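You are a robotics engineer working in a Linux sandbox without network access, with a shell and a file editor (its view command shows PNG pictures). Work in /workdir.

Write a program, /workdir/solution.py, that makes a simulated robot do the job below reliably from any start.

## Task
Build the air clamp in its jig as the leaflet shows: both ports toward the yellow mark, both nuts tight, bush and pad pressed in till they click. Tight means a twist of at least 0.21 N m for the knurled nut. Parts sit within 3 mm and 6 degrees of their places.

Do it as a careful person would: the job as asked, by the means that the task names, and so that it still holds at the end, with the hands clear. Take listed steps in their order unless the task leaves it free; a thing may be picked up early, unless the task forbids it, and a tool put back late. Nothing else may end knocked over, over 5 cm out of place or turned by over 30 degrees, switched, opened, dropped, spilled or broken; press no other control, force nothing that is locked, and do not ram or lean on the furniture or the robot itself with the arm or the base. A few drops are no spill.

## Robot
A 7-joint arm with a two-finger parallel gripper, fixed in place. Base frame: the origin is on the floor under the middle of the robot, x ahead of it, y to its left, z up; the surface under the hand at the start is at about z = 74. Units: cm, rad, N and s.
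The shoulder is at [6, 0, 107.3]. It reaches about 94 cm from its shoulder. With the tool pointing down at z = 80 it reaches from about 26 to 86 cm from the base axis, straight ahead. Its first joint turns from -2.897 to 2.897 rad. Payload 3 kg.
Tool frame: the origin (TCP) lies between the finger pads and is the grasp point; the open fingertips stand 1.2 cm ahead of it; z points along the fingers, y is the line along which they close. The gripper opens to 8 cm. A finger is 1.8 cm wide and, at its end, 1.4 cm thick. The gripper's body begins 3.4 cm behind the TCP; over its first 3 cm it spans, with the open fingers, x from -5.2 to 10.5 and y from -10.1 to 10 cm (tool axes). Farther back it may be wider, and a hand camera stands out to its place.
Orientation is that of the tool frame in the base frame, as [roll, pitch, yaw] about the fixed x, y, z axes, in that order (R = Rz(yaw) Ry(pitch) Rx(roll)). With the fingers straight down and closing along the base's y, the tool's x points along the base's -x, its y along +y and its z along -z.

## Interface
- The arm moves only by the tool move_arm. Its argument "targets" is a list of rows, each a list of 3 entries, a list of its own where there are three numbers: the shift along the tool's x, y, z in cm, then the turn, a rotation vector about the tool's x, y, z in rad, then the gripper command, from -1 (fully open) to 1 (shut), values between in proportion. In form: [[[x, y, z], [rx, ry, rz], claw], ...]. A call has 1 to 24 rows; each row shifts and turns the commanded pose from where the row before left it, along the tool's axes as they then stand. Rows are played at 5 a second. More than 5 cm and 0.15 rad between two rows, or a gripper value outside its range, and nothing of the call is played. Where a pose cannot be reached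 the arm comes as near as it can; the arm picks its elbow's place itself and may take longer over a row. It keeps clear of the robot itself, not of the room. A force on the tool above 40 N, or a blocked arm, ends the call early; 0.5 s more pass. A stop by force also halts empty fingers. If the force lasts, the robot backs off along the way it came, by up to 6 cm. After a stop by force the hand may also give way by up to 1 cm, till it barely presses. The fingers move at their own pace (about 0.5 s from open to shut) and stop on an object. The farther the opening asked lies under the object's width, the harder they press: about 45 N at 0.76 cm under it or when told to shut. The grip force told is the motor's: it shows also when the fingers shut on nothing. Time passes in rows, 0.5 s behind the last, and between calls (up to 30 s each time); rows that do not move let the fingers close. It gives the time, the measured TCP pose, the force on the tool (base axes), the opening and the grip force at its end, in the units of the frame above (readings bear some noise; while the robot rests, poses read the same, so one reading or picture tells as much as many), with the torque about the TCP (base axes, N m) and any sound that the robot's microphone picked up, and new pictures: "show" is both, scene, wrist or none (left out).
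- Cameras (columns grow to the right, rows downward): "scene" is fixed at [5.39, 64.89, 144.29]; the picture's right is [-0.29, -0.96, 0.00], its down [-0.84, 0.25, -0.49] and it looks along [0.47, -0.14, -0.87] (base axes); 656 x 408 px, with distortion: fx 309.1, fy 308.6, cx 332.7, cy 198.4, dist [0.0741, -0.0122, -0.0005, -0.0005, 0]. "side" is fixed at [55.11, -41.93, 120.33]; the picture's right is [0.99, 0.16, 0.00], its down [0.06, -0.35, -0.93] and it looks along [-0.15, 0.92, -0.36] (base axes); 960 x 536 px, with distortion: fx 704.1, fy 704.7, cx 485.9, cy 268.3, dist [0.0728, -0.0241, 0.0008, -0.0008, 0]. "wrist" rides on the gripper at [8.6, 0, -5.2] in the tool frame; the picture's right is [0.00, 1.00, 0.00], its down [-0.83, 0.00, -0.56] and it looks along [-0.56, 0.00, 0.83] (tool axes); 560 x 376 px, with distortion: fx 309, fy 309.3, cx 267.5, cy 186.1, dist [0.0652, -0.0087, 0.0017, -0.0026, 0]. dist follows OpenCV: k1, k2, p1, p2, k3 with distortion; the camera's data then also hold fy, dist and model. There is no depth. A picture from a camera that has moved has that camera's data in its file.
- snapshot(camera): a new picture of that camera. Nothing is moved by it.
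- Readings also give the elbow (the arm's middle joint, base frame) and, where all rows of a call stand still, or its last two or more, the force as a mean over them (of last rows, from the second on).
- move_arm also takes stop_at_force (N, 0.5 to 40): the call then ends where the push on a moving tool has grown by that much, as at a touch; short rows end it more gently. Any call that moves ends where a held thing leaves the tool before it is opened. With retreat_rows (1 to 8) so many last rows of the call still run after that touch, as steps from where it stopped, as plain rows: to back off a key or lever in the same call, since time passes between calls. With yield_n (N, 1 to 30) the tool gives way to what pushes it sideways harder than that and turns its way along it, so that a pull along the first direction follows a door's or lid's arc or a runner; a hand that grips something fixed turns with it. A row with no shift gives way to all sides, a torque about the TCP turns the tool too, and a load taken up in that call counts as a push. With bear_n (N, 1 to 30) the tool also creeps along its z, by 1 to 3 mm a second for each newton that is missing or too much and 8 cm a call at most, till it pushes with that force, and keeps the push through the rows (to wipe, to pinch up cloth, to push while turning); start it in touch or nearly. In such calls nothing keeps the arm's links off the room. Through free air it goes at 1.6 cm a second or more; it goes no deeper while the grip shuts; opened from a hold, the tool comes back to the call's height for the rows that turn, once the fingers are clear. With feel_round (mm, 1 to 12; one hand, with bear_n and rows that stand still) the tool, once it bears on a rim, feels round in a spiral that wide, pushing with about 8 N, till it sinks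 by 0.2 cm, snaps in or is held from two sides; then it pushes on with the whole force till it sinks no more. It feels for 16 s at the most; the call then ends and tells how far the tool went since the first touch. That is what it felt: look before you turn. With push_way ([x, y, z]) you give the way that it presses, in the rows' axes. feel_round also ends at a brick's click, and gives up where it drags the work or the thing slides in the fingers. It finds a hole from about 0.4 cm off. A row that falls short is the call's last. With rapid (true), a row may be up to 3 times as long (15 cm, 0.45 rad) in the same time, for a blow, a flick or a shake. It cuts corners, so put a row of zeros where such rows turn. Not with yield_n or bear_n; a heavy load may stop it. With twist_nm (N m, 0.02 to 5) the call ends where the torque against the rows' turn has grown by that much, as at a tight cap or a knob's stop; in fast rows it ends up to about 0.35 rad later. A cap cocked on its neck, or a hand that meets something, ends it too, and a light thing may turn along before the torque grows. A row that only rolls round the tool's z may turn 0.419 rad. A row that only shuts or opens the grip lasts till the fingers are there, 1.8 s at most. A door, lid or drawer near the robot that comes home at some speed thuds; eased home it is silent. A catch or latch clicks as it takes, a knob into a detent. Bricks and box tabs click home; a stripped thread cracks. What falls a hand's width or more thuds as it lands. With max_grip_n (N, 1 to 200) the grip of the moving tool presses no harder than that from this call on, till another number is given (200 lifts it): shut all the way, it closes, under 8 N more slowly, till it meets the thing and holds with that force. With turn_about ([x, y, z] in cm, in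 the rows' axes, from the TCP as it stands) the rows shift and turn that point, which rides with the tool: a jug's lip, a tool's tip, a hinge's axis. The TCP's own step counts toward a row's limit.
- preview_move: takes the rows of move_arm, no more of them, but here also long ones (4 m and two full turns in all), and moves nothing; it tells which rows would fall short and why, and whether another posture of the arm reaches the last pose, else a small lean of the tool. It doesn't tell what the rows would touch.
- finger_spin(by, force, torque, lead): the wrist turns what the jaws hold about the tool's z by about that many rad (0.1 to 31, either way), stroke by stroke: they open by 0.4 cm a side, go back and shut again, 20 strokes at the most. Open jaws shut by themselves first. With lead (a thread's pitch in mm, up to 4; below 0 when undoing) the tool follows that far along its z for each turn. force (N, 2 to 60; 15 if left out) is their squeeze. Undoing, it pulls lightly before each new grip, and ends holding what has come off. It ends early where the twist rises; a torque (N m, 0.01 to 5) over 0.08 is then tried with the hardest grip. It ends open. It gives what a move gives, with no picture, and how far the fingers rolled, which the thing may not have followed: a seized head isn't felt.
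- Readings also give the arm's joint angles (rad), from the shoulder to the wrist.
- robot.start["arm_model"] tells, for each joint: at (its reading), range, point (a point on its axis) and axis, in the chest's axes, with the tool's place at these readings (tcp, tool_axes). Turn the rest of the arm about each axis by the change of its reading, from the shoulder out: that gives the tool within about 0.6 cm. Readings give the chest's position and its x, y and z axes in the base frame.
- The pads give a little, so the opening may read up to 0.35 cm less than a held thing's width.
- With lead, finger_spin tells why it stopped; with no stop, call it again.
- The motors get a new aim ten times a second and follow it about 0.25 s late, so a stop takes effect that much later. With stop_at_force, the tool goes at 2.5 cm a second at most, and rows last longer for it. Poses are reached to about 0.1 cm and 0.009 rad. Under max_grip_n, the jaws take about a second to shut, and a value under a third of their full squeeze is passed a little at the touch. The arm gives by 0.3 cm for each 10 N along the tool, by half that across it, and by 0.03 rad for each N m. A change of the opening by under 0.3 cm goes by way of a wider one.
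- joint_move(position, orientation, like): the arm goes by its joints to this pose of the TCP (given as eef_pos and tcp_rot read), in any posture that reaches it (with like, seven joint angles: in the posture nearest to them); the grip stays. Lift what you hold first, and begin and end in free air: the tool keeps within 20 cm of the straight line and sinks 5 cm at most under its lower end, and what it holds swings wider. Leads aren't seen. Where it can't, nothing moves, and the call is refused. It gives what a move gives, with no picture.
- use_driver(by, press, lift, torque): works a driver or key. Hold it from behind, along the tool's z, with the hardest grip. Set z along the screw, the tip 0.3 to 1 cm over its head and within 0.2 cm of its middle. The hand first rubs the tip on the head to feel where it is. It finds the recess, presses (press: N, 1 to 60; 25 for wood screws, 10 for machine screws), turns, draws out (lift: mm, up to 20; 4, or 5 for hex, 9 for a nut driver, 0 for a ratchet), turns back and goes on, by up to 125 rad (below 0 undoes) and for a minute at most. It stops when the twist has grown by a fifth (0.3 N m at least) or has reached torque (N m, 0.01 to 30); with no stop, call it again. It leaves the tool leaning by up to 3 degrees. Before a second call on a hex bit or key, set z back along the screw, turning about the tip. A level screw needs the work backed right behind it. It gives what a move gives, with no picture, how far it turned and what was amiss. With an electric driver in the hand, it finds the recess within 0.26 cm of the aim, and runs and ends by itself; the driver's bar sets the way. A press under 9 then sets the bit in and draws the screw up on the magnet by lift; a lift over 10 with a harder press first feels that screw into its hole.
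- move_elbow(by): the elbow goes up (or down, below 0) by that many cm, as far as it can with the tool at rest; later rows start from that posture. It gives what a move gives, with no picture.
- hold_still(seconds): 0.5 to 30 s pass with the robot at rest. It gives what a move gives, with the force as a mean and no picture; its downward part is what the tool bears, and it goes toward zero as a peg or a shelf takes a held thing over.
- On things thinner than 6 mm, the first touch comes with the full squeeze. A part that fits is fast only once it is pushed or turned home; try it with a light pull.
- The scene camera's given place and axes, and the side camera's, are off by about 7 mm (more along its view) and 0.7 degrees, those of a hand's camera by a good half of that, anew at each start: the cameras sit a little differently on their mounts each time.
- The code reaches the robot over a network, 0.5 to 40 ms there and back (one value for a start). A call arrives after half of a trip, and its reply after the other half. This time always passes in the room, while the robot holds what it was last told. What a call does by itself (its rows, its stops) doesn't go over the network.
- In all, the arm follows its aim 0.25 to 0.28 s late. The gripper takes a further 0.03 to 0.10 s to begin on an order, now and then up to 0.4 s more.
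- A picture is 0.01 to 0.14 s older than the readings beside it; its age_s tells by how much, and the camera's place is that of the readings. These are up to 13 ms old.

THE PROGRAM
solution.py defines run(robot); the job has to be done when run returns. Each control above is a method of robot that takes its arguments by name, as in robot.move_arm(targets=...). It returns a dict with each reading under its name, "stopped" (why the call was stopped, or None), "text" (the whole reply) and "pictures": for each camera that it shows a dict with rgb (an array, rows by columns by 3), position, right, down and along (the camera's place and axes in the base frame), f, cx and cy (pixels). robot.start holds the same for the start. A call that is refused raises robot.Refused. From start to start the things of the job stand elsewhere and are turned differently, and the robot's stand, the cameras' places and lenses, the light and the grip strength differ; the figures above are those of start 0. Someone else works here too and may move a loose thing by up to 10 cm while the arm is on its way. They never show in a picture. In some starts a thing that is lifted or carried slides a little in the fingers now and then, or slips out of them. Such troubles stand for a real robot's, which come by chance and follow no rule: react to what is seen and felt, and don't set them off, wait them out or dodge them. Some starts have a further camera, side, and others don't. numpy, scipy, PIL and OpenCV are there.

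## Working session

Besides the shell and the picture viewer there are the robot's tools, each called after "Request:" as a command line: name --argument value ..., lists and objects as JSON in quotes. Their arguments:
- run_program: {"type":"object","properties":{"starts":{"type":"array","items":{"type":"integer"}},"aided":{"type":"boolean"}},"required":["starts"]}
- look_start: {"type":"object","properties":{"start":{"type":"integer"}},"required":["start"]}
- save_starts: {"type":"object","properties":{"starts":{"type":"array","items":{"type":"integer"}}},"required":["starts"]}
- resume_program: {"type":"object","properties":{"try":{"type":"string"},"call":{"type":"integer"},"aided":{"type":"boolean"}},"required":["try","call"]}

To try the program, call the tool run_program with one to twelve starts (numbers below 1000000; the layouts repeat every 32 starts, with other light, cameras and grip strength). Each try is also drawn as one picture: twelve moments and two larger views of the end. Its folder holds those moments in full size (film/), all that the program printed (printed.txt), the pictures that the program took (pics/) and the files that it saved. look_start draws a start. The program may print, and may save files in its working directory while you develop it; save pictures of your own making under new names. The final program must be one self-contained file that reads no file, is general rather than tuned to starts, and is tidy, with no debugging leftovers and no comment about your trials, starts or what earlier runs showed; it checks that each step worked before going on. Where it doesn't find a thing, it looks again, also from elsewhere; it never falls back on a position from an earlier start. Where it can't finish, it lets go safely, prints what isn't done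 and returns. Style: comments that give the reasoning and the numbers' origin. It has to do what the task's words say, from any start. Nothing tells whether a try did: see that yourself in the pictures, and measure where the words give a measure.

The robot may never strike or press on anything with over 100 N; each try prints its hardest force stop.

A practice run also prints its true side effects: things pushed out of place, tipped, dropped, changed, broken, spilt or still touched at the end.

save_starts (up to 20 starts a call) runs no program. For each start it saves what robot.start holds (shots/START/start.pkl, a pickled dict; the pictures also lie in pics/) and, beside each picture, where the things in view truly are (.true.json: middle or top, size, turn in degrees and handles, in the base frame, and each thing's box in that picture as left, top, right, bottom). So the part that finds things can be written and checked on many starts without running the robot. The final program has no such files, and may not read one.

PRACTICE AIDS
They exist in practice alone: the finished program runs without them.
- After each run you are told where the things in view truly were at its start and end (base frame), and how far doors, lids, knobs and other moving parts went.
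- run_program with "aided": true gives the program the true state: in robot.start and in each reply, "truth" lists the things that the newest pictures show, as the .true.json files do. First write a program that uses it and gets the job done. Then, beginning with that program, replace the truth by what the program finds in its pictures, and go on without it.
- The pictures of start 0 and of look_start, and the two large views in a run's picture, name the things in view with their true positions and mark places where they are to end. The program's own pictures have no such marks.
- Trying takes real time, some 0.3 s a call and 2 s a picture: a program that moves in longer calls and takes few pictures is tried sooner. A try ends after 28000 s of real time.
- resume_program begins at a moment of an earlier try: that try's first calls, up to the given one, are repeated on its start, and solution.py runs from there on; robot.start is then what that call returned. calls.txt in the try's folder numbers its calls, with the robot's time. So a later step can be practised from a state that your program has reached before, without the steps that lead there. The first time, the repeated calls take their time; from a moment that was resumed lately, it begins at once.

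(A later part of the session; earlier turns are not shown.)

Request:
run_program --starts '[32,33,34,35,36,37,38,39,40,41,42,43]'

```text
start 32: the program ran to its end; ended at 44 s after 15 calls; force stops 0; side effects: none; picture: runs/007_start32/film.png
truly, at the start (base frame, cm): rear end block middle [32.3, 65.2, 80.6], turned 78.0 degrees; buffer ring middle [38.7, 57.0, 74.4], turned 3.0 degrees; cylinder barrel middle [41.4, 29.5, 78.0], turned -158.0 degrees; piston rod middle [21.5, 51.7, 80.3], turned 136.0 degrees; stroke spacer middle [60.7, 27.0, 75.0], turned -82.0 degrees; buffer ring middle [47.9, 55.6, 74.4], turned 137.0 degrees; front end block middle [65.3, 32.6, 75.3], turned 131.0 degrees; flat washer middle [56.0, 53.6, 76.0], turned -69.0 degrees; flat washer middle [57.6, 49.5, 76.0], turned -69.0 degrees; rod bush middle [31.0, 51.1, 75.1], turned 93.0 degrees; pressure pad middle [80.5, 37.9, 75.0], turned 173.0 degrees; knurled nut middle [61.2, 43.3, 74.9], turned 20.0 degrees; knurled nut middle [71.7, 38.6, 74.9], turned 58.0 degrees
truly, at the end (base frame, cm): rear end block middle [32.3, 65.2, 80.6], turned 78.0 degrees; buffer ring middle [38.7, 57.0, 74.4], turned 3.0 degrees; cylinder barrel middle [41.4, 29.5, 78.0], turned -158.0 degrees; piston rod middle [21.5, 51.7, 80.3], turned 136.0 degrees; stroke spacer middle [60.7, 27.0, 75.0], turned -82.0 degrees; buffer ring middle [47.9, 55.6, 74.4], turned 137.0 degrees; front end block middle [65.3, 32.6, 75.3], turned 131.0 degrees; flat washer middle [56.0, 53.6, 76.0], turned -69.0 degrees; flat washer middle [57.6, 49.5, 76.0], turned -69.0 degrees; rod bush middle [31.0, 51.1, 75.1], turned 93.0 degrees; pressure pad middle [80.5, 37.9, 75.0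], turned 173.0 degrees; knurled nut middle [61.2, 43.3, 74.9], turned 20.0 degrees; knurled nut middle [71.7, 38.6, 74.9], turned 58.0 degrees; washer holder middle [56.8, 51.5, 75.2], turned -69.0 degrees; leaflet middle [71.8, 64.5, 87.3], turned -44.0 degrees
jig 1 [50.31490512 42.63414809 73.7963425 ] -0.7772820587058938 0.7660702044409848 61.49375089610418
[50.20268781 42.61781496 92.2203668 ] 60.683874541413786
[43.68113813 46.63622559 93.61385203] 51.635277984300046
[53.69197073 38.47992703 93.41414236] 52.91221638069794
[48.31507201 41.11149553 92.03849083] 41.483165956541725
[59.37822196 44.63176355 94.00117342] 62.19782913166327

start 33: the program ran to its end; ended at 41 s after 15 calls; force stops 0; side effects: none; picture: runs/007_start33/film.png
truly, at the start (base frame, cm): rear end block middle [39.3, 56.8, 80.6], turned 148.0 degrees; buffer ring middle [38.5, 40.8, 74.4], turned 61.0 degrees; cylinder barrel middle [54.6, 54.9, 78.0], turned -102.0 degrees; piston rod middle [23.9, 49.4, 80.3], turned -35.0 degrees; stroke spacer middle [30.7, 35.0, 75.0], turned -144.0 degrees; buffer ring middle [50.0, 13.0, 74.4], turned -154.0 degrees; front end block middle [75.7, 31.4, 75.3], turned -66.0 degrees; flat washer middle [65.5, 43.6, 76.0], turned -43.0 degrees; flat washer middle [68.7, 40.6, 76.0], turned -43.0 degrees; rod bush middle [43.1, 27.9, 75.1], turned -107.0 degrees; pressure pad middle [38.4, 31.9, 75.0], turned 140.0 degrees; knurled nut middle [70.0, 23.5, 74.9], turned -53.0 degrees; knurled nut middle [74.5, 11.7, 74.9], turned -99.0 degrees; washer holder middle [67.1, 42.1, 75.2], turned -43.0 degrees
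truly, at the end (base frame, cm): rear end block middle [39.3, 56.8, 80.6], turned 148.0 degrees; buffer ring middle [38.5, 40.8, 74.4], turned 61.0 degrees; cylinder barrel middle [54.6, 54.9, 78.0], turned -102.0 degrees; piston rod middle [23.9, 49.4, 80.3], turned -35.0 degrees; stroke spacer middle [30.7, 35.0, 75.0], turned -144.0 degrees; buffer ring middle [50.0, 13.0, 74.4], turned -154.0 degrees; front end block middle [75.7, 31.4, 75.3], turned -66.0 degrees; flat washer middle [65.5, 43.6, 76.0], turned -43.0 degrees; flat washer middle [68.7, 40.6, 76.0], turned -43.0 degrees; rod bush middle [43.1, 27.9, 75.1], turned -107.0 degrees; pressure pad middle [38.4, 31.9, 75.0], turned 140.0 degrees; knurled nut middle [70.0, 23.5, 74.9], turned -53.0 degrees; knurled nut middle [74.5, 11.7, 74.9], turned -99.0 degrees; washer holder middle [67.1, 42.1, 75.2], turned -43.0 degrees; leaflet middle [87.2, 47.7, 87.3], turned -46.0 degrees
jig 1 [56.74407445 34.86943663 74.05881021] -0.7761299042123161 0.602058287177882 61.56978725927767
[56.75319336 34.92577726 92.39772944] 60.91173010546056
[50.95102166 39.78156817 93.84094363] 51.73561937768314
[59.34595522 30.36091126 93.62639567] 53.0446812340384
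[54.40627069 33.66375041 92.1971407 ] 41.443179077627896
[65.85712329 35.38061601 94.23570484] 62.18002738753803

start 34: the program ran to its end; ended at 44 s after 15 calls; force stops 0; side effects: none; picture: runs/007_start34/film.png
truly, at the start (base frame, cm): rear end block middle [40.9, 68.0, 80.6], turned -42.0 degrees; buffer ring middle [51.8, 25.8, 74.4], turned -60.0 degrees; cylinder barrel middle [51.5, 59.4, 78.0], turned -4.0 degrees; piston rod middle [34.6, 36.5, 80.3], turned 99.0 degrees; stroke spacer middle [50.4, 33.1, 75.0], turned 48.0 degrees; buffer ring middle [27.9, 47.1, 74.4], turned -91.0 degrees; front end block middle [66.9, 11.7, 75.3], turned -143.0 degrees; flat washer middle [63.6, 50.6, 76.0], turned -45.0 degrees; flat washer middle [66.7, 47.5, 76.0], turned -45.0 degrees; rod bush middle [37.9, 53.6, 75.1], turned -79.0 degrees; pressure pad middle [73.2, 24.1, 75.0], turned 25.0 degrees; knurled nut middle [75.2, 34.1, 74.9], turned 78.0 degrees; knurled nut middle [63.2, 25.4, 74.9], turned 92.0 degrees
truly, at the end (base frame, cm): rear end block middle [40.9, 68.0, 80.6], turned -42.0 degrees; buffer ring middle [51.8, 25.8, 74.4], turned -60.0 degrees; cylinder barrel middle [51.5, 59.4, 78.0], turned -4.0 degrees; piston rod middle [34.6, 36.5, 80.3], turned 99.0 degrees; stroke spacer middle [50.4, 33.1, 75.0], turned 48.0 degrees; buffer ring middle [27.9, 47.1, 74.4], turned -91.0 degrees; front end block middle [66.9, 11.7, 75.3], turned -143.0 degrees; flat washer middle [63.6, 50.6, 76.0], turned -45.0 degrees; flat washer middle [66.7, 47.5, 76.0], turned -45.0 degrees; rod bush middle [37.9, 53.6, 75.1], turned -79.0 degrees; pressure pad middle [73.2, 24.1, 75.0], turned 25.0 degrees;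 knurled nut middle [75.2, 34.1, 74.9], turned 78.0 degrees; knurled nut middle [63.2, 25.4, 74.9], turned 92.0 degrees; washer holder middle [65.2, 49.1, 75.2], turned -45.0 degrees; leaflet middle [72.3, 70.4, 87.3], turned -42.0 degrees
jig 1 [56.55654444 42.41655828 73.38943597] -0.7851039324982145 0.698068791690529 65.9933981656505
[56.6104782  42.32009628 91.80226043] 65.17749145305602
[50.16640925 46.67303352 93.22024366] 55.8513831510213
[59.74536551 38.20439142 93.01367945] 57.5049304298482
[54.30703249 41.14510011 91.60982388] 45.95350518285281
[65.63848568 43.96115316 93.61079518] 66.62813732639788

start 35: the program ran to its end; ended at 47 s after 16 calls; force stops 0; side effects: none; picture: runs/007_start35/film.png
truly, at the start (base frame, cm): rear end block middle [35.8, 67.1, 80.6], turned 110.0 degrees; buffer ring middle [21.2, 49.7, 74.4], turned 77.0 degrees; cylinder barrel middle [50.9, 58.9, 78.0], turned -6.0 degrees; piston rod middle [22.8, 63.0, 80.3], turned 112.0 degrees; stroke spacer middle [55.0, 26.5, 75.0], turned -91.0 degrees; buffer ring middle [34.2, 40.2, 74.4], turned 66.0 degrees; front end block middle [59.7, 9.8, 75.3], turned 49.0 degrees; flat washer middle [62.9, 47.8, 76.0], turned -64.0 degrees; flat washer middle [64.8, 43.9, 76.0], turned -64.0 degrees; rod bush middle [21.3, 40.3, 75.1], turned 148.0 degrees; pressure pad middle [35.5, 47.9, 75.0], turned -172.0 degrees; knurled nut middle [42.1, 19.7, 74.9], turned -173.0 degrees; knurled nut middle [44.7, 29.7, 74.9], turned 61.0 degrees
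truly, at the end (base frame, cm): rear end block middle [35.8, 67.1, 80.6], turned 110.0 degrees; buffer ring middle [21.2, 49.7, 74.4], turned 77.0 degrees; cylinder barrel middle [50.9, 58.9, 78.0], turned -6.0 degrees; piston rod middle [22.8, 63.0, 80.3], turned 112.0 degrees; stroke spacer middle [55.0, 26.5, 75.0], turned -91.0 degrees; buffer ring middle [34.2, 40.2, 74.4], turned 66.0 degrees; front end block middle [59.7, 9.8, 75.3], turned 49.0 degrees; flat washer middle [62.9, 47.8, 76.0], turned -64.0 degrees; flat washer middle [64.8, 43.9, 76.0], turned -64.0 degrees; rod bush middle [21.3, 40.3, 75.1], turned 148.0 degrees; pressure pad middle [35.5, 47.9, 75.0], turned -172.0 degrees; knurled nut middle [42.1, 19.7, 74.9], turned -173.0 degrees; knurled nut middle [44.7, 29.7, 74.9], turned 61.0 degrees; washer holder middle [63.8, 45.8, 75.2], turned -64.0 degrees; leaflet middle [73.5, 62.3, 87.3], turned -49.0 degrees
jig 2 [49.69089741 41.80109209 74.57635513] -0.7895235368737066 0.7632967055370482 60.46673314396667
[49.67391988 41.74751646 92.95352253] 59.80223078442941
[43.06892915 45.71554104 94.36348261] 50.654359508795054
[53.09363787 37.7359941  94.1587588 ] 52.087969150009314
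[47.60390091 40.3389752  92.76576365] 40.422216547737285
[58.68556238 43.84911973 94.75319691] 61.272629011955935

start 36: the program ran to its end; ended at 42 s after 15 calls; force stops 0; side effects: none; picture: runs/007_start36/film.png
truly, at the start (base frame, cm): rear end block middle [31.3, 54.7, 80.6], turned 64.0 degrees; buffer ring middle [43.6, 65.7, 74.4], turned -85.0 degrees; cylinder barrel middle [41.4, 32.2, 78.0], turned -27.0 degrees; piston rod middle [45.9, 57.4, 80.3], turned -59.0 degrees; stroke spacer middle [51.7, 8.5, 75.0], turned 64.0 degrees; buffer ring middle [52.3, 59.8, 74.4], turned -169.0 degrees; front end block middle [71.6, 31.5, 75.3], turned -80.0 degrees; flat washer middle [59.4, 49.2, 76.0], turned -53.0 degrees; flat washer middle [62.1, 45.7, 76.0], turned -53.0 degrees; rod bush middle [78.9, 37.0, 75.1], turned -53.0 degrees; pressure pad middle [53.0, 20.4, 75.0], turned -44.0 degrees; knurled nut middle [69.8, 19.4, 74.9], turned 7.0 degrees; knurled nut middle [70.1, 45.6, 74.9], turned 131.0 degrees
truly, at the end (base frame, cm): rear end block middle [31.3, 54.7, 80.6], turned 64.0 degrees; buffer ring middle [43.6, 65.7, 74.4], turned -85.0 degrees; cylinder barrel middle [41.4, 32.2, 78.0], turned -27.0 degrees; piston rod middle [45.9, 57.4, 80.3], turned -59.0 degrees; stroke spacer middle [51.7, 8.5, 75.0], turned 64.0 degrees; buffer ring middle [52.3, 59.8, 74.4], turned -169.0 degrees; front end block middle [71.6, 31.5, 75.3], turned -80.0 degrees; flat washer middle [59.4, 49.2, 76.0], turned -53.0 degrees; flat washer middle [62.1, 45.7, 76.0], turned -53.0 degrees; rod bush middle [78.9, 37.0, 75.1], turned -53.0 degrees; pressure pad middle [53.0, 20.4, 75.0], turned -44.0 degrees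; knurled nut middle [69.8, 19.4, 74.9], turned 7.0 degrees; knurled nut middle [70.1, 45.6, 74.9], turned 131.0 degrees; washer holder middle [60.8, 47.5, 75.2], turned -53.0 degrees; leaflet middle [73.9, 61.6, 87.3], turned -45.0 degrees
jig 1 [53.19444889 38.10973112 74.61562308] -0.7831738437151103 0.6793001513900804 60.660263866048844
[53.2559754  38.10929118 92.99064572] 60.095014858946364
[46.9859243  42.49411589 94.43409582] 50.8460782417339
[56.20571521 33.86195291 94.21999722] 52.308736643146865
[50.90397185 36.78928253 92.78843088] 40.52336747205879
[62.23616592 39.4093279  94.82841485] 61.405870160713825

start 37: the program ran to its end; ended at 44 s after 15 calls; force stops 0; side effects: none; picture: runs/007_start37/film.png
truly, at the start (base frame, cm): rear end block middle [42.1, 42.5, 80.6], turned -44.0 degrees; buffer ring middle [42.9, 29.3, 74.4], turned -127.0 degrees; cylinder barrel middle [43.6, 57.6, 78.0], turned -68.0 degrees; piston rod middle [52.5, 24.1, 80.3], turned -111.0 degrees; stroke spacer middle [60.0, 51.2, 75.0], turned 61.0 degrees; buffer ring middle [51.0, 11.8, 74.4], turned 163.0 degrees; front end block middle [79.2, 27.2, 75.3], turned -135.0 degrees; flat washer middle [66.2, 40.1, 76.0], turned -45.0 degrees; flat washer middle [69.4, 37.0, 76.0], turned -45.0 degrees; rod bush middle [70.2, 19.7, 75.1], turned -35.0 degrees; pressure pad middle [84.1, 19.6, 75.0], turned -48.0 degrees; knurled nut middle [56.8, 16.3, 74.9], turned 92.0 degrees; knurled nut middle [64.7, 7.9, 74.9], turned 33.0 degrees
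truly, at the end (base frame, cm): rear end block middle [42.1, 42.5, 80.6], turned -44.0 degrees; buffer ring middle [42.9, 29.3, 74.4], turned -127.0 degrees; cylinder barrel middle [43.6, 57.6, 78.0], turned -68.0 degrees; piston rod middle [52.5, 24.1, 80.3], turned -111.0 degrees; stroke spacer middle [60.0, 51.2, 75.0], turned 61.0 degrees; buffer ring middle [51.0, 11.8, 74.4], turned 163.0 degrees; front end block middle [79.2, 27.2, 75.3], turned -135.0 degrees; flat washer middle [66.2, 40.1, 76.0], turned -45.0 degrees; flat washer middle [69.4, 37.0, 76.0], turned -45.0 degrees; rod bush middle [70.2, 19.7, 75.1], turned -35.0 degrees; pressure pad middle [84.1, 19.6, 75.0], turned -48.0 degrees; knurled nut middle [56.8, 16.3, 74.9], turned 92.0 degrees; knurled nut middle [64.7, 7.9, 74.9], turned 33.0 degrees; washer holder middle [67.8, 38.5, 75.2], turned -45.0 degrees; leaflet middle [78.4, 53.3, 87.3], turned -43.0 degrees
jig 1 [59.85193351 31.51696711 73.65294925] -0.790407278787027 0.5295050089914805 62.39671432356279
[59.93153369 31.58711421 92.03064316] 61.75272534502954
[54.45461928 36.78853565 93.49584502] 52.49278658196567
[62.11213708 26.88946792 93.27532834] 53.83915559126311
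[57.36037006 30.47690637 91.81994921] 42.21578197315753
[68.92967961 31.38264927 93.89383088] 62.91940217059923

start 38: the program ran to its end; ended at 41 s after 15 calls; force stops 0; side effects: none; picture: runs/007_start38/film.png
truly, at the start (base frame, cm): rear end block middle [31.1, 64.1, 80.6], turned -1.0 degrees; buffer ring middle [56.7, 45.5, 74.4], turned 166.0 degrees; cylinder barrel middle [37.8, 53.6, 78.0], turned 53.0 degrees; piston rod middle [28.1, 43.5, 80.3], turned 100.0 degrees; stroke spacer middle [55.3, 20.2, 75.0], turned 79.0 degrees; buffer ring middle [63.2, 51.9, 74.4], turned -135.0 degrees; front end block middle [81.0, 36.1, 75.3], turned -171.0 degrees; flat washer middle [50.6, 56.5, 76.0], turned -21.0 degrees; flat washer middle [54.7, 55.0, 76.0], turned -21.0 degrees; rod bush middle [39.6, 34.2, 75.1], turned 173.0 degrees; pressure pad middle [72.3, 31.1, 75.0], turned -36.0 degrees; knurled nut middle [40.9, 26.7, 74.9], turned 4.0 degrees; knurled nut middle [64.0, 26.2, 74.9], turned -84.0 degrees; washer holder middle [52.6, 55.8, 75.2], turned -21.0 degrees
truly, at the end (base frame, cm): rear end block middle [31.1, 64.1, 80.6], turned -1.0 degrees; buffer ring middle [56.7, 45.5, 74.4], turned 166.0 degrees; cylinder barrel middle [37.8, 53.6, 78.0], turned 53.0 degrees; piston rod middle [28.1, 43.5, 80.3], turned 100.0 degrees; stroke spacer middle [55.3, 20.2, 75.0], turned 79.0 degrees; buffer ring middle [63.2, 51.9, 74.4], turned -135.0 degrees; front end block middle [81.0, 36.1, 75.3], turned -171.0 degrees; flat washer middle [50.6, 56.5, 76.0], turned -21.0 degrees; flat washer middle [54.7, 55.0, 76.0], turned -21.0 degrees; rod bush middle [39.6, 34.2, 75.1], turned 173.0 degrees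; pressure pad middle [72.3, 31.1, 75.0], turned -36.0 degrees; knurled nut middle [40.9, 26.7, 74.9], turned 4.0 degrees; knurled nut middle [64.0, 26.2, 74.9], turned -84.0 degrees; washer holder middle [52.6, 55.8, 75.2], turned -21.0 degrees; leaflet middle [66.8, 68.6, 87.3], turned -42.0 degrees
jig 1 [46.54124647 45.15151761 74.68847386] -0.792070736261919 0.8391463514043299 60.6815639898565
[46.54091072 45.23510745 93.08109997] 60.14270908022449
[39.76584249 48.58263983 94.52743126] 50.984300464519585
[50.11145074 41.37294185 94.31290656] 52.24319069801822
[44.53830805 43.39963189 92.87653845] 40.51049347113676
[55.28802986 47.76959218 94.92167454] 61.388242236662435

start 39: the program ran to its end; ended at 41 s after 15 calls; force stops 0; side effects: none; picture: runs/007_start39/film.png
truly, at the start (base frame, cm): rear end block middle [37.3, 60.6, 80.6], turned -105.0 degrees; buffer ring middle [51.8, 25.5, 74.4], turned -147.0 degrees; cylinder barrel middle [48.2, 19.9, 78.0], turned 151.0 degrees; piston rod middle [22.5, 42.2, 80.3], turned -86.0 degrees; stroke spacer middle [65.0, 30.0, 75.0], turned -143.0 degrees; buffer ring middle [30.4, 34.9, 74.4], turned -149.0 degrees; front end block middle [69.3, 14.9, 75.3], turned 137.0 degrees; flat washer middle [56.3, 49.6, 76.0], turned -33.0 degrees; flat washer middle [60.0, 47.2, 76.0], turned -33.0 degrees; rod bush middle [40.7, 18.9, 75.1], turned 54.0 degrees; pressure pad middle [79.7, 33.3, 75.0], turned 136.0 degrees; knurled nut middle [41.5, 29.4, 74.9], turned 119.0 degrees; knurled nut middle [61.6, 25.6, 74.9], turned -4.0 degrees
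truly, at the end (base frame, cm): rear end block middle [37.3, 60.6, 80.6], turned -105.0 degrees; buffer ring middle [51.8, 25.5, 74.4], turned -147.0 degrees; cylinder barrel middle [48.2, 19.9, 78.0], turned 151.0 degrees; piston rod middle [22.5, 42.2, 80.3], turned -86.0 degrees; stroke spacer middle [65.0, 30.0, 75.0], turned -143.0 degrees; buffer ring middle [30.4, 34.9, 74.4], turned -149.0 degrees; front end block middle [69.3, 14.9, 75.3], turned 137.0 degrees; flat washer middle [56.3, 49.6, 76.0], turned -33.0 degrees; flat washer middle [60.0, 47.2, 76.0], turned -33.0 degrees; rod bush middle [40.7, 18.9, 75.1], turned 54.0 degrees; pressure pad middle [79.7, 33.3, 75.0], turned 136.0 degrees; knurled nut middle [41.5, 29.4, 74.9], turned 119.0 degrees; knurled nut middle [61.6, 25.6, 74.9], turned -4.0 degrees; washer holder middle [58.1, 48.4, 75.2], turned -33.0 degrees; leaflet middle [68.2, 59.5, 87.3], turned -43.0 degrees
jig 1 [53.04060674 38.1344169  74.15400708] -0.7926672126290717 0.6812133668841154 60.5561923737052
[52.97710095 38.19483736 92.54354286] 59.87443849896469
[46.8525818  42.64748224 93.9674726 ] 50.794250227175716
[55.98773516 33.76982314 93.75875287] 52.01215690501671
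[50.86544215 36.73035504 92.34996322] 40.46086683242523
[62.15474063 39.32750194 94.35945147] 61.230455607956515

start 40: the program ran to its end; ended at 41 s after 15 calls; force stops 0; side effects: none; picture: runs/007_start40/film.png
truly, at the start (base frame, cm): rear end block middle [44.0, 59.4, 80.6], turned -140.0 degrees; buffer ring middle [28.8, 39.4, 74.4], turned 76.0 degrees; cylinder barrel middle [32.9, 53.1, 78.0], turned -71.0 degrees; piston rod middle [31.3, 68.0, 80.3], turned -87.0 degrees; stroke spacer middle [56.7, 15.6, 75.0], turned -80.0 degrees; buffer ring middle [34.8, 35.6, 74.4], turned -15.0 degrees; front end block middle [64.6, 28.6, 75.3], turned 44.0 degrees; flat washer middle [63.7, 44.3, 76.0], turned -70.0 degrees; flat washer middle [65.2, 40.1, 76.0], turned -70.0 degrees; rod bush middle [23.7, 45.8, 75.1], turned 162.0 degrees; pressure pad middle [36.0, 44.4, 75.0], turned -174.0 degrees; knurled nut middle [53.7, 24.4, 74.9], turned 118.0 degrees; knurled nut middle [40.8, 25.0, 74.9], turned -154.0 degrees; washer holder middle [64.4, 42.2, 75.2], turned -70.0 degrees
truly, at the end (base frame, cm): rear end block middle [44.0, 59.4, 80.6], turned -140.0 degrees; buffer ring middle [28.8, 39.4, 74.4], turned 76.0 degrees; cylinder barrel middle [32.9, 53.1, 78.0], turned -71.0 degrees; piston rod middle [31.3, 68.0, 80.3], turned -87.0 degrees; stroke spacer middle [56.7, 15.6, 75.0], turned -80.0 degrees; buffer ring middle [34.8, 35.6, 74.4], turned -15.0 degrees; front end block middle [64.6, 28.6, 75.3], turned 44.0 degrees; flat washer middle [63.7, 44.3, 76.0], turned -70.0 degrees; flat washer middle [65.2, 40.1, 76.0], turned -70.0 degrees; rod bush middle [23.7, 45.8, 75.1], turned 162.0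 degrees; pressure pad middle [36.0, 44.4, 75.0], turned -174.0 degrees; knurled nut middle [53.7, 24.4, 74.9], turned 118.0 degrees; knurled nut middle [40.8, 25.0, 74.9], turned -154.0 degrees; washer holder middle [64.4, 42.2, 75.2], turned -70.0 degrees; leaflet middle [76.5, 51.6, 87.3], turned -44.0 degrees
jig 1 [50.24299725 41.51288771 74.1840575 ] -0.7854462485261247 0.7535730849771357 60.66928919385206
[50.30557604 41.44875052 92.53350734] 59.99823633851578
[43.67110305 45.40299265 93.96166844] 50.73308547929095
[53.62334064 37.50022819 93.75167924] 52.29949821347632
[48.06798113 40.09576387 92.33843025] 40.59795756047703
[59.18733133 43.53187303 94.35384144] 61.401045850532356

start 41: the program ran to its end; ended at 45 s after 15 calls; force stops 0; side effects: none; picture: runs/007_start41/film.png
truly, at the start (base frame, cm): rear end block middle [35.0, 79.7, 80.6], turned -73.0 degrees; buffer ring middle [25.1, 66.0, 74.4], turned -54.0 degrees; cylinder barrel middle [69.6, 44.5, 78.0], turned -62.0 degrees; piston rod middle [31.9, 42.3, 80.3], turned -146.0 degrees; stroke spacer middle [56.0, 26.6, 75.0], turned -127.0 degrees; buffer ring middle [39.2, 63.0, 74.4], turned 72.0 degrees; front end block middle [71.2, 28.0, 75.3], turned 109.0 degrees; flat washer middle [63.1, 55.2, 76.0], turned -58.0 degrees; flat washer middle [65.4, 51.5, 76.0], turned -58.0 degrees; rod bush middle [58.8, 39.5, 75.1], turned -106.0 degrees; pressure pad middle [35.2, 35.9, 75.0], turned -170.0 degrees; knurled nut middle [59.4, 61.4, 74.9], turned 68.0 degrees; knurled nut middle [49.6, 57.4, 74.9], turned 4.0 degrees
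truly, at the end (base frame, cm): rear end block middle [35.0, 79.7, 80.6], turned -73.0 degrees; buffer ring middle [25.1, 66.0, 74.4], turned -54.0 degrees; cylinder barrel middle [69.6, 44.5, 78.0], turned -62.0 degrees; piston rod middle [31.9, 42.3, 80.3], turned -146.0 degrees; stroke spacer middle [56.0, 26.6, 75.0], turned -127.0 degrees; buffer ring middle [39.2, 63.0, 74.4], turned 72.0 degrees; front end block middle [71.2, 28.0, 75.3], turned 109.0 degrees; flat washer middle [63.1, 55.2, 76.0], turned -58.0 degrees; flat washer middle [65.4, 51.5, 76.0], turned -58.0 degrees; rod bush middle [58.8, 39.5, 75.1], turned -106.0 degrees; pressure pad middle [35.2, 35.9, 75.0], turned -170.0 degrees; knurled nut middle [59.4, 61.4, 74.9], turned 68.0 degrees; knurled nut middle [49.6, 57.4, 74.9], turned 4.0 degrees; washer holder middle [64.2, 53.3, 75.2], turned -58.0 degrees; leaflet middle [73.1, 68.9, 87.3], turned -47.0 degrees
jig 1 [49.73585375 48.95363199 74.37703048] -0.7828629868286316 0.8416319108518974 65.64512920284001
[49.75511754 48.86826985 92.78251088] 64.91388910366956
[42.79695345 52.29807422 94.19093487] 55.666104533898306
[53.4858675  45.19493404 93.9868883 ] 57.236054987397935
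[47.73907134 47.36477504 92.59466096] 45.60350885662767
[58.53818411 51.75133171 94.58036076] 66.40150038217492

start 42: the program ran to its end; ended at 45 s after 15 calls; force stops 0; side effects: none; picture: runs/007_start42/film.png
truly, at the start (base frame, cm): rear end block middle [33.5, 61.4, 80.6], turned -149.0 degrees; buffer ring middle [31.8, 28.5, 74.4], turned -58.0 degrees; cylinder barrel middle [35.9, 36.5, 78.0], turned -4.0 degrees; piston rod middle [26.7, 50.0, 80.3], turned -49.0 degrees; stroke spacer middle [22.9, 45.6, 75.0], turned -105.0 degrees; buffer ring middle [20.3, 64.6, 74.4], turned -138.0 degrees; front end block middle [66.6, 37.1, 75.3], turned -123.0 degrees; flat washer middle [49.9, 59.5, 76.0], turned -39.0 degrees; flat washer middle [53.3, 56.7, 76.0], turned -39.0 degrees; rod bush middle [31.9, 46.1, 75.1], turned -38.0 degrees; pressure pad middle [39.0, 29.6, 75.0], turned -161.0 degrees; knurled nut middle [57.4, 21.4, 74.9], turned -4.0 degrees; knurled nut middle [66.8, 25.7, 74.9], turned -169.0 degrees
truly, at the end (base frame, cm): rear end block middle [33.5, 61.4, 80.6], turned -149.0 degrees; buffer ring middle [31.8, 28.5, 74.4], turned -58.0 degrees; cylinder barrel middle [35.9, 36.5, 78.0], turned -4.0 degrees; piston rod middle [26.7, 50.0, 80.3], turned -49.0 degrees; stroke spacer middle [22.9, 45.6, 75.0], turned -105.0 degrees; buffer ring middle [20.3, 64.6, 74.4], turned -138.0 degrees; front end block middle [66.6, 37.1, 75.3], turned -123.0 degrees; flat washer middle [49.9, 59.5, 76.0], turned -39.0 degrees; flat washer middle [53.3, 56.7, 76.0], turned -39.0 degrees; rod bush middle [31.9, 46.1, 75.1], turned -38.0 degrees; pressure pad middle [39.0, 29.6, 75.0], turned -161.0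 degrees; knurled nut middle [57.4, 21.4, 74.9], turned -4.0 degrees; knurled nut middle [66.8, 25.7, 74.9], turned -169.0 degrees; washer holder middle [51.6, 58.1, 75.2], turned -39.0 degrees; leaflet middle [62.9, 71.1, 87.3], turned -41.0 degrees
jig 1 [46.52514375 45.42577939 73.83542723] -0.7911748036359325 0.842353171021667 60.87518960165807
[46.5792397  45.49259104 92.21707057] 60.24623469873663
[39.73987535 48.77122017 93.67432334] 50.99744923145563
[50.12751202 41.71727105 93.45629668] 52.37262597152525
[44.47750834 43.69303893 92.00906153] 40.70994761824145
[55.217332   48.11882039 94.070765  ] 61.464393576325264

start 43: the program ran to its end; ended at 48 s after 16 calls; force stops 0; side effects: none; picture: runs/007_start43/film.png
truly, at the start (base frame, cm): rear end block middle [27.4, 76.3, 80.6], turned 136.0 degrees; buffer ring middle [2.8, 59.8, 74.4], turned 61.0 degrees; cylinder barrel middle [4.4, 79.4, 78.0], turned 128.0 degrees; piston rod middle [12.0, 42.6, 80.3], turned 42.0 degrees; stroke spacer middle [10.5, 54.7, 75.0], turned -133.0 degrees; buffer ring middle [43.9, 51.8, 74.4], turned 40.0 degrees; front end block middle [62.5, 47.7, 75.3], turned 130.0 degrees; flat washer middle [36.9, 61.5, 76.0], turned -31.0 degrees; flat washer middle [40.7, 59.2, 76.0], turned -31.0 degrees; rod bush middle [16.9, 70.0, 75.1], turned -132.0 degrees; pressure pad middle [21.1, 48.7, 75.0], turned -30.0 degrees; knurled nut middle [26.0, 33.4, 74.9], turned 108.0 degrees; knurled nut middle [22.6, 41.4, 74.9], turned -58.0 degrees
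truly, at the end (base frame, cm): rear end block middle [27.4, 76.3, 80.6], turned 136.0 degrees; buffer ring middle [2.8, 59.8, 74.4], turned 61.0 degrees; cylinder barrel middle [4.4, 79.4, 78.0], turned 128.0 degrees; piston rod middle [12.0, 42.6, 80.3], turned 42.0 degrees; stroke spacer middle [10.5, 54.7, 75.0], turned -133.0 degrees; buffer ring middle [43.9, 51.8, 74.4], turned 40.0 degrees; front end block middle [62.5, 47.7, 75.3], turned 130.0 degrees; flat washer middle [36.9, 61.5, 76.0], turned -31.0 degrees; flat washer middle [40.7, 59.2, 76.0], turned -31.0 degrees; rod bush middle [16.9, 70.0, 75.1], turned -132.0 degrees; pressure pad middle [21.1, 48.7, 75.0], turned -30.0 degrees; knurled nut middle [26.0, 33.4, 74.9], turned 108.0 degrees; knurled nut middle [22.6, 41.4, 74.9], turned -58.0 degrees; washer holder middle [38.8, 60.3, 75.2], turned -31.0 degrees; leaflet middle [48.7, 78.4, 87.3], turned -44.0 degrees
jig 2 [28.29926816 55.73839328 74.55748222] -0.7803355445710168 1.190229464681071 60.03353934288838
[28.32805589 55.66848833 92.95694575] 59.36869705152701
[20.63602757 56.5300468  94.36442324] 50.19812071223806
[33.10129612 53.46917481 94.16058748] 51.688792194461364
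[26.98350049 53.55747459 92.76966964] 39.99537350798824
[35.62855593 61.36040196 94.7537374 ] 60.870230430258026
```

```bash
cd /workdir; ls runs; cat runs/*start33/printed.txt
```

```text
003_start0
004_start0
005_start0
006_start0
007_start32
007_start33
007_start34
007_start35
007_start36
007_start37
007_start38
007_start39
007_start40
007_start41
007_start42
007_start43
jig 1 [56.74407445 34.86943663 74.05881021] -0.7761299042123161 0.602058287177882 61.56978725927767
[56.75319336 34.92577726 92.39772944] 60.91173010546056
[50.95102166 39.78156817 93.84094363] 51.73561937768314
[59.34595522 30.36091126 93.62639567] 53.0446812340384
[54.40627069 33.66375041 92.1971407 ] 41.443179077627896
[65.85712329 35.38061601 94.23570484] 62.18002738753803
```

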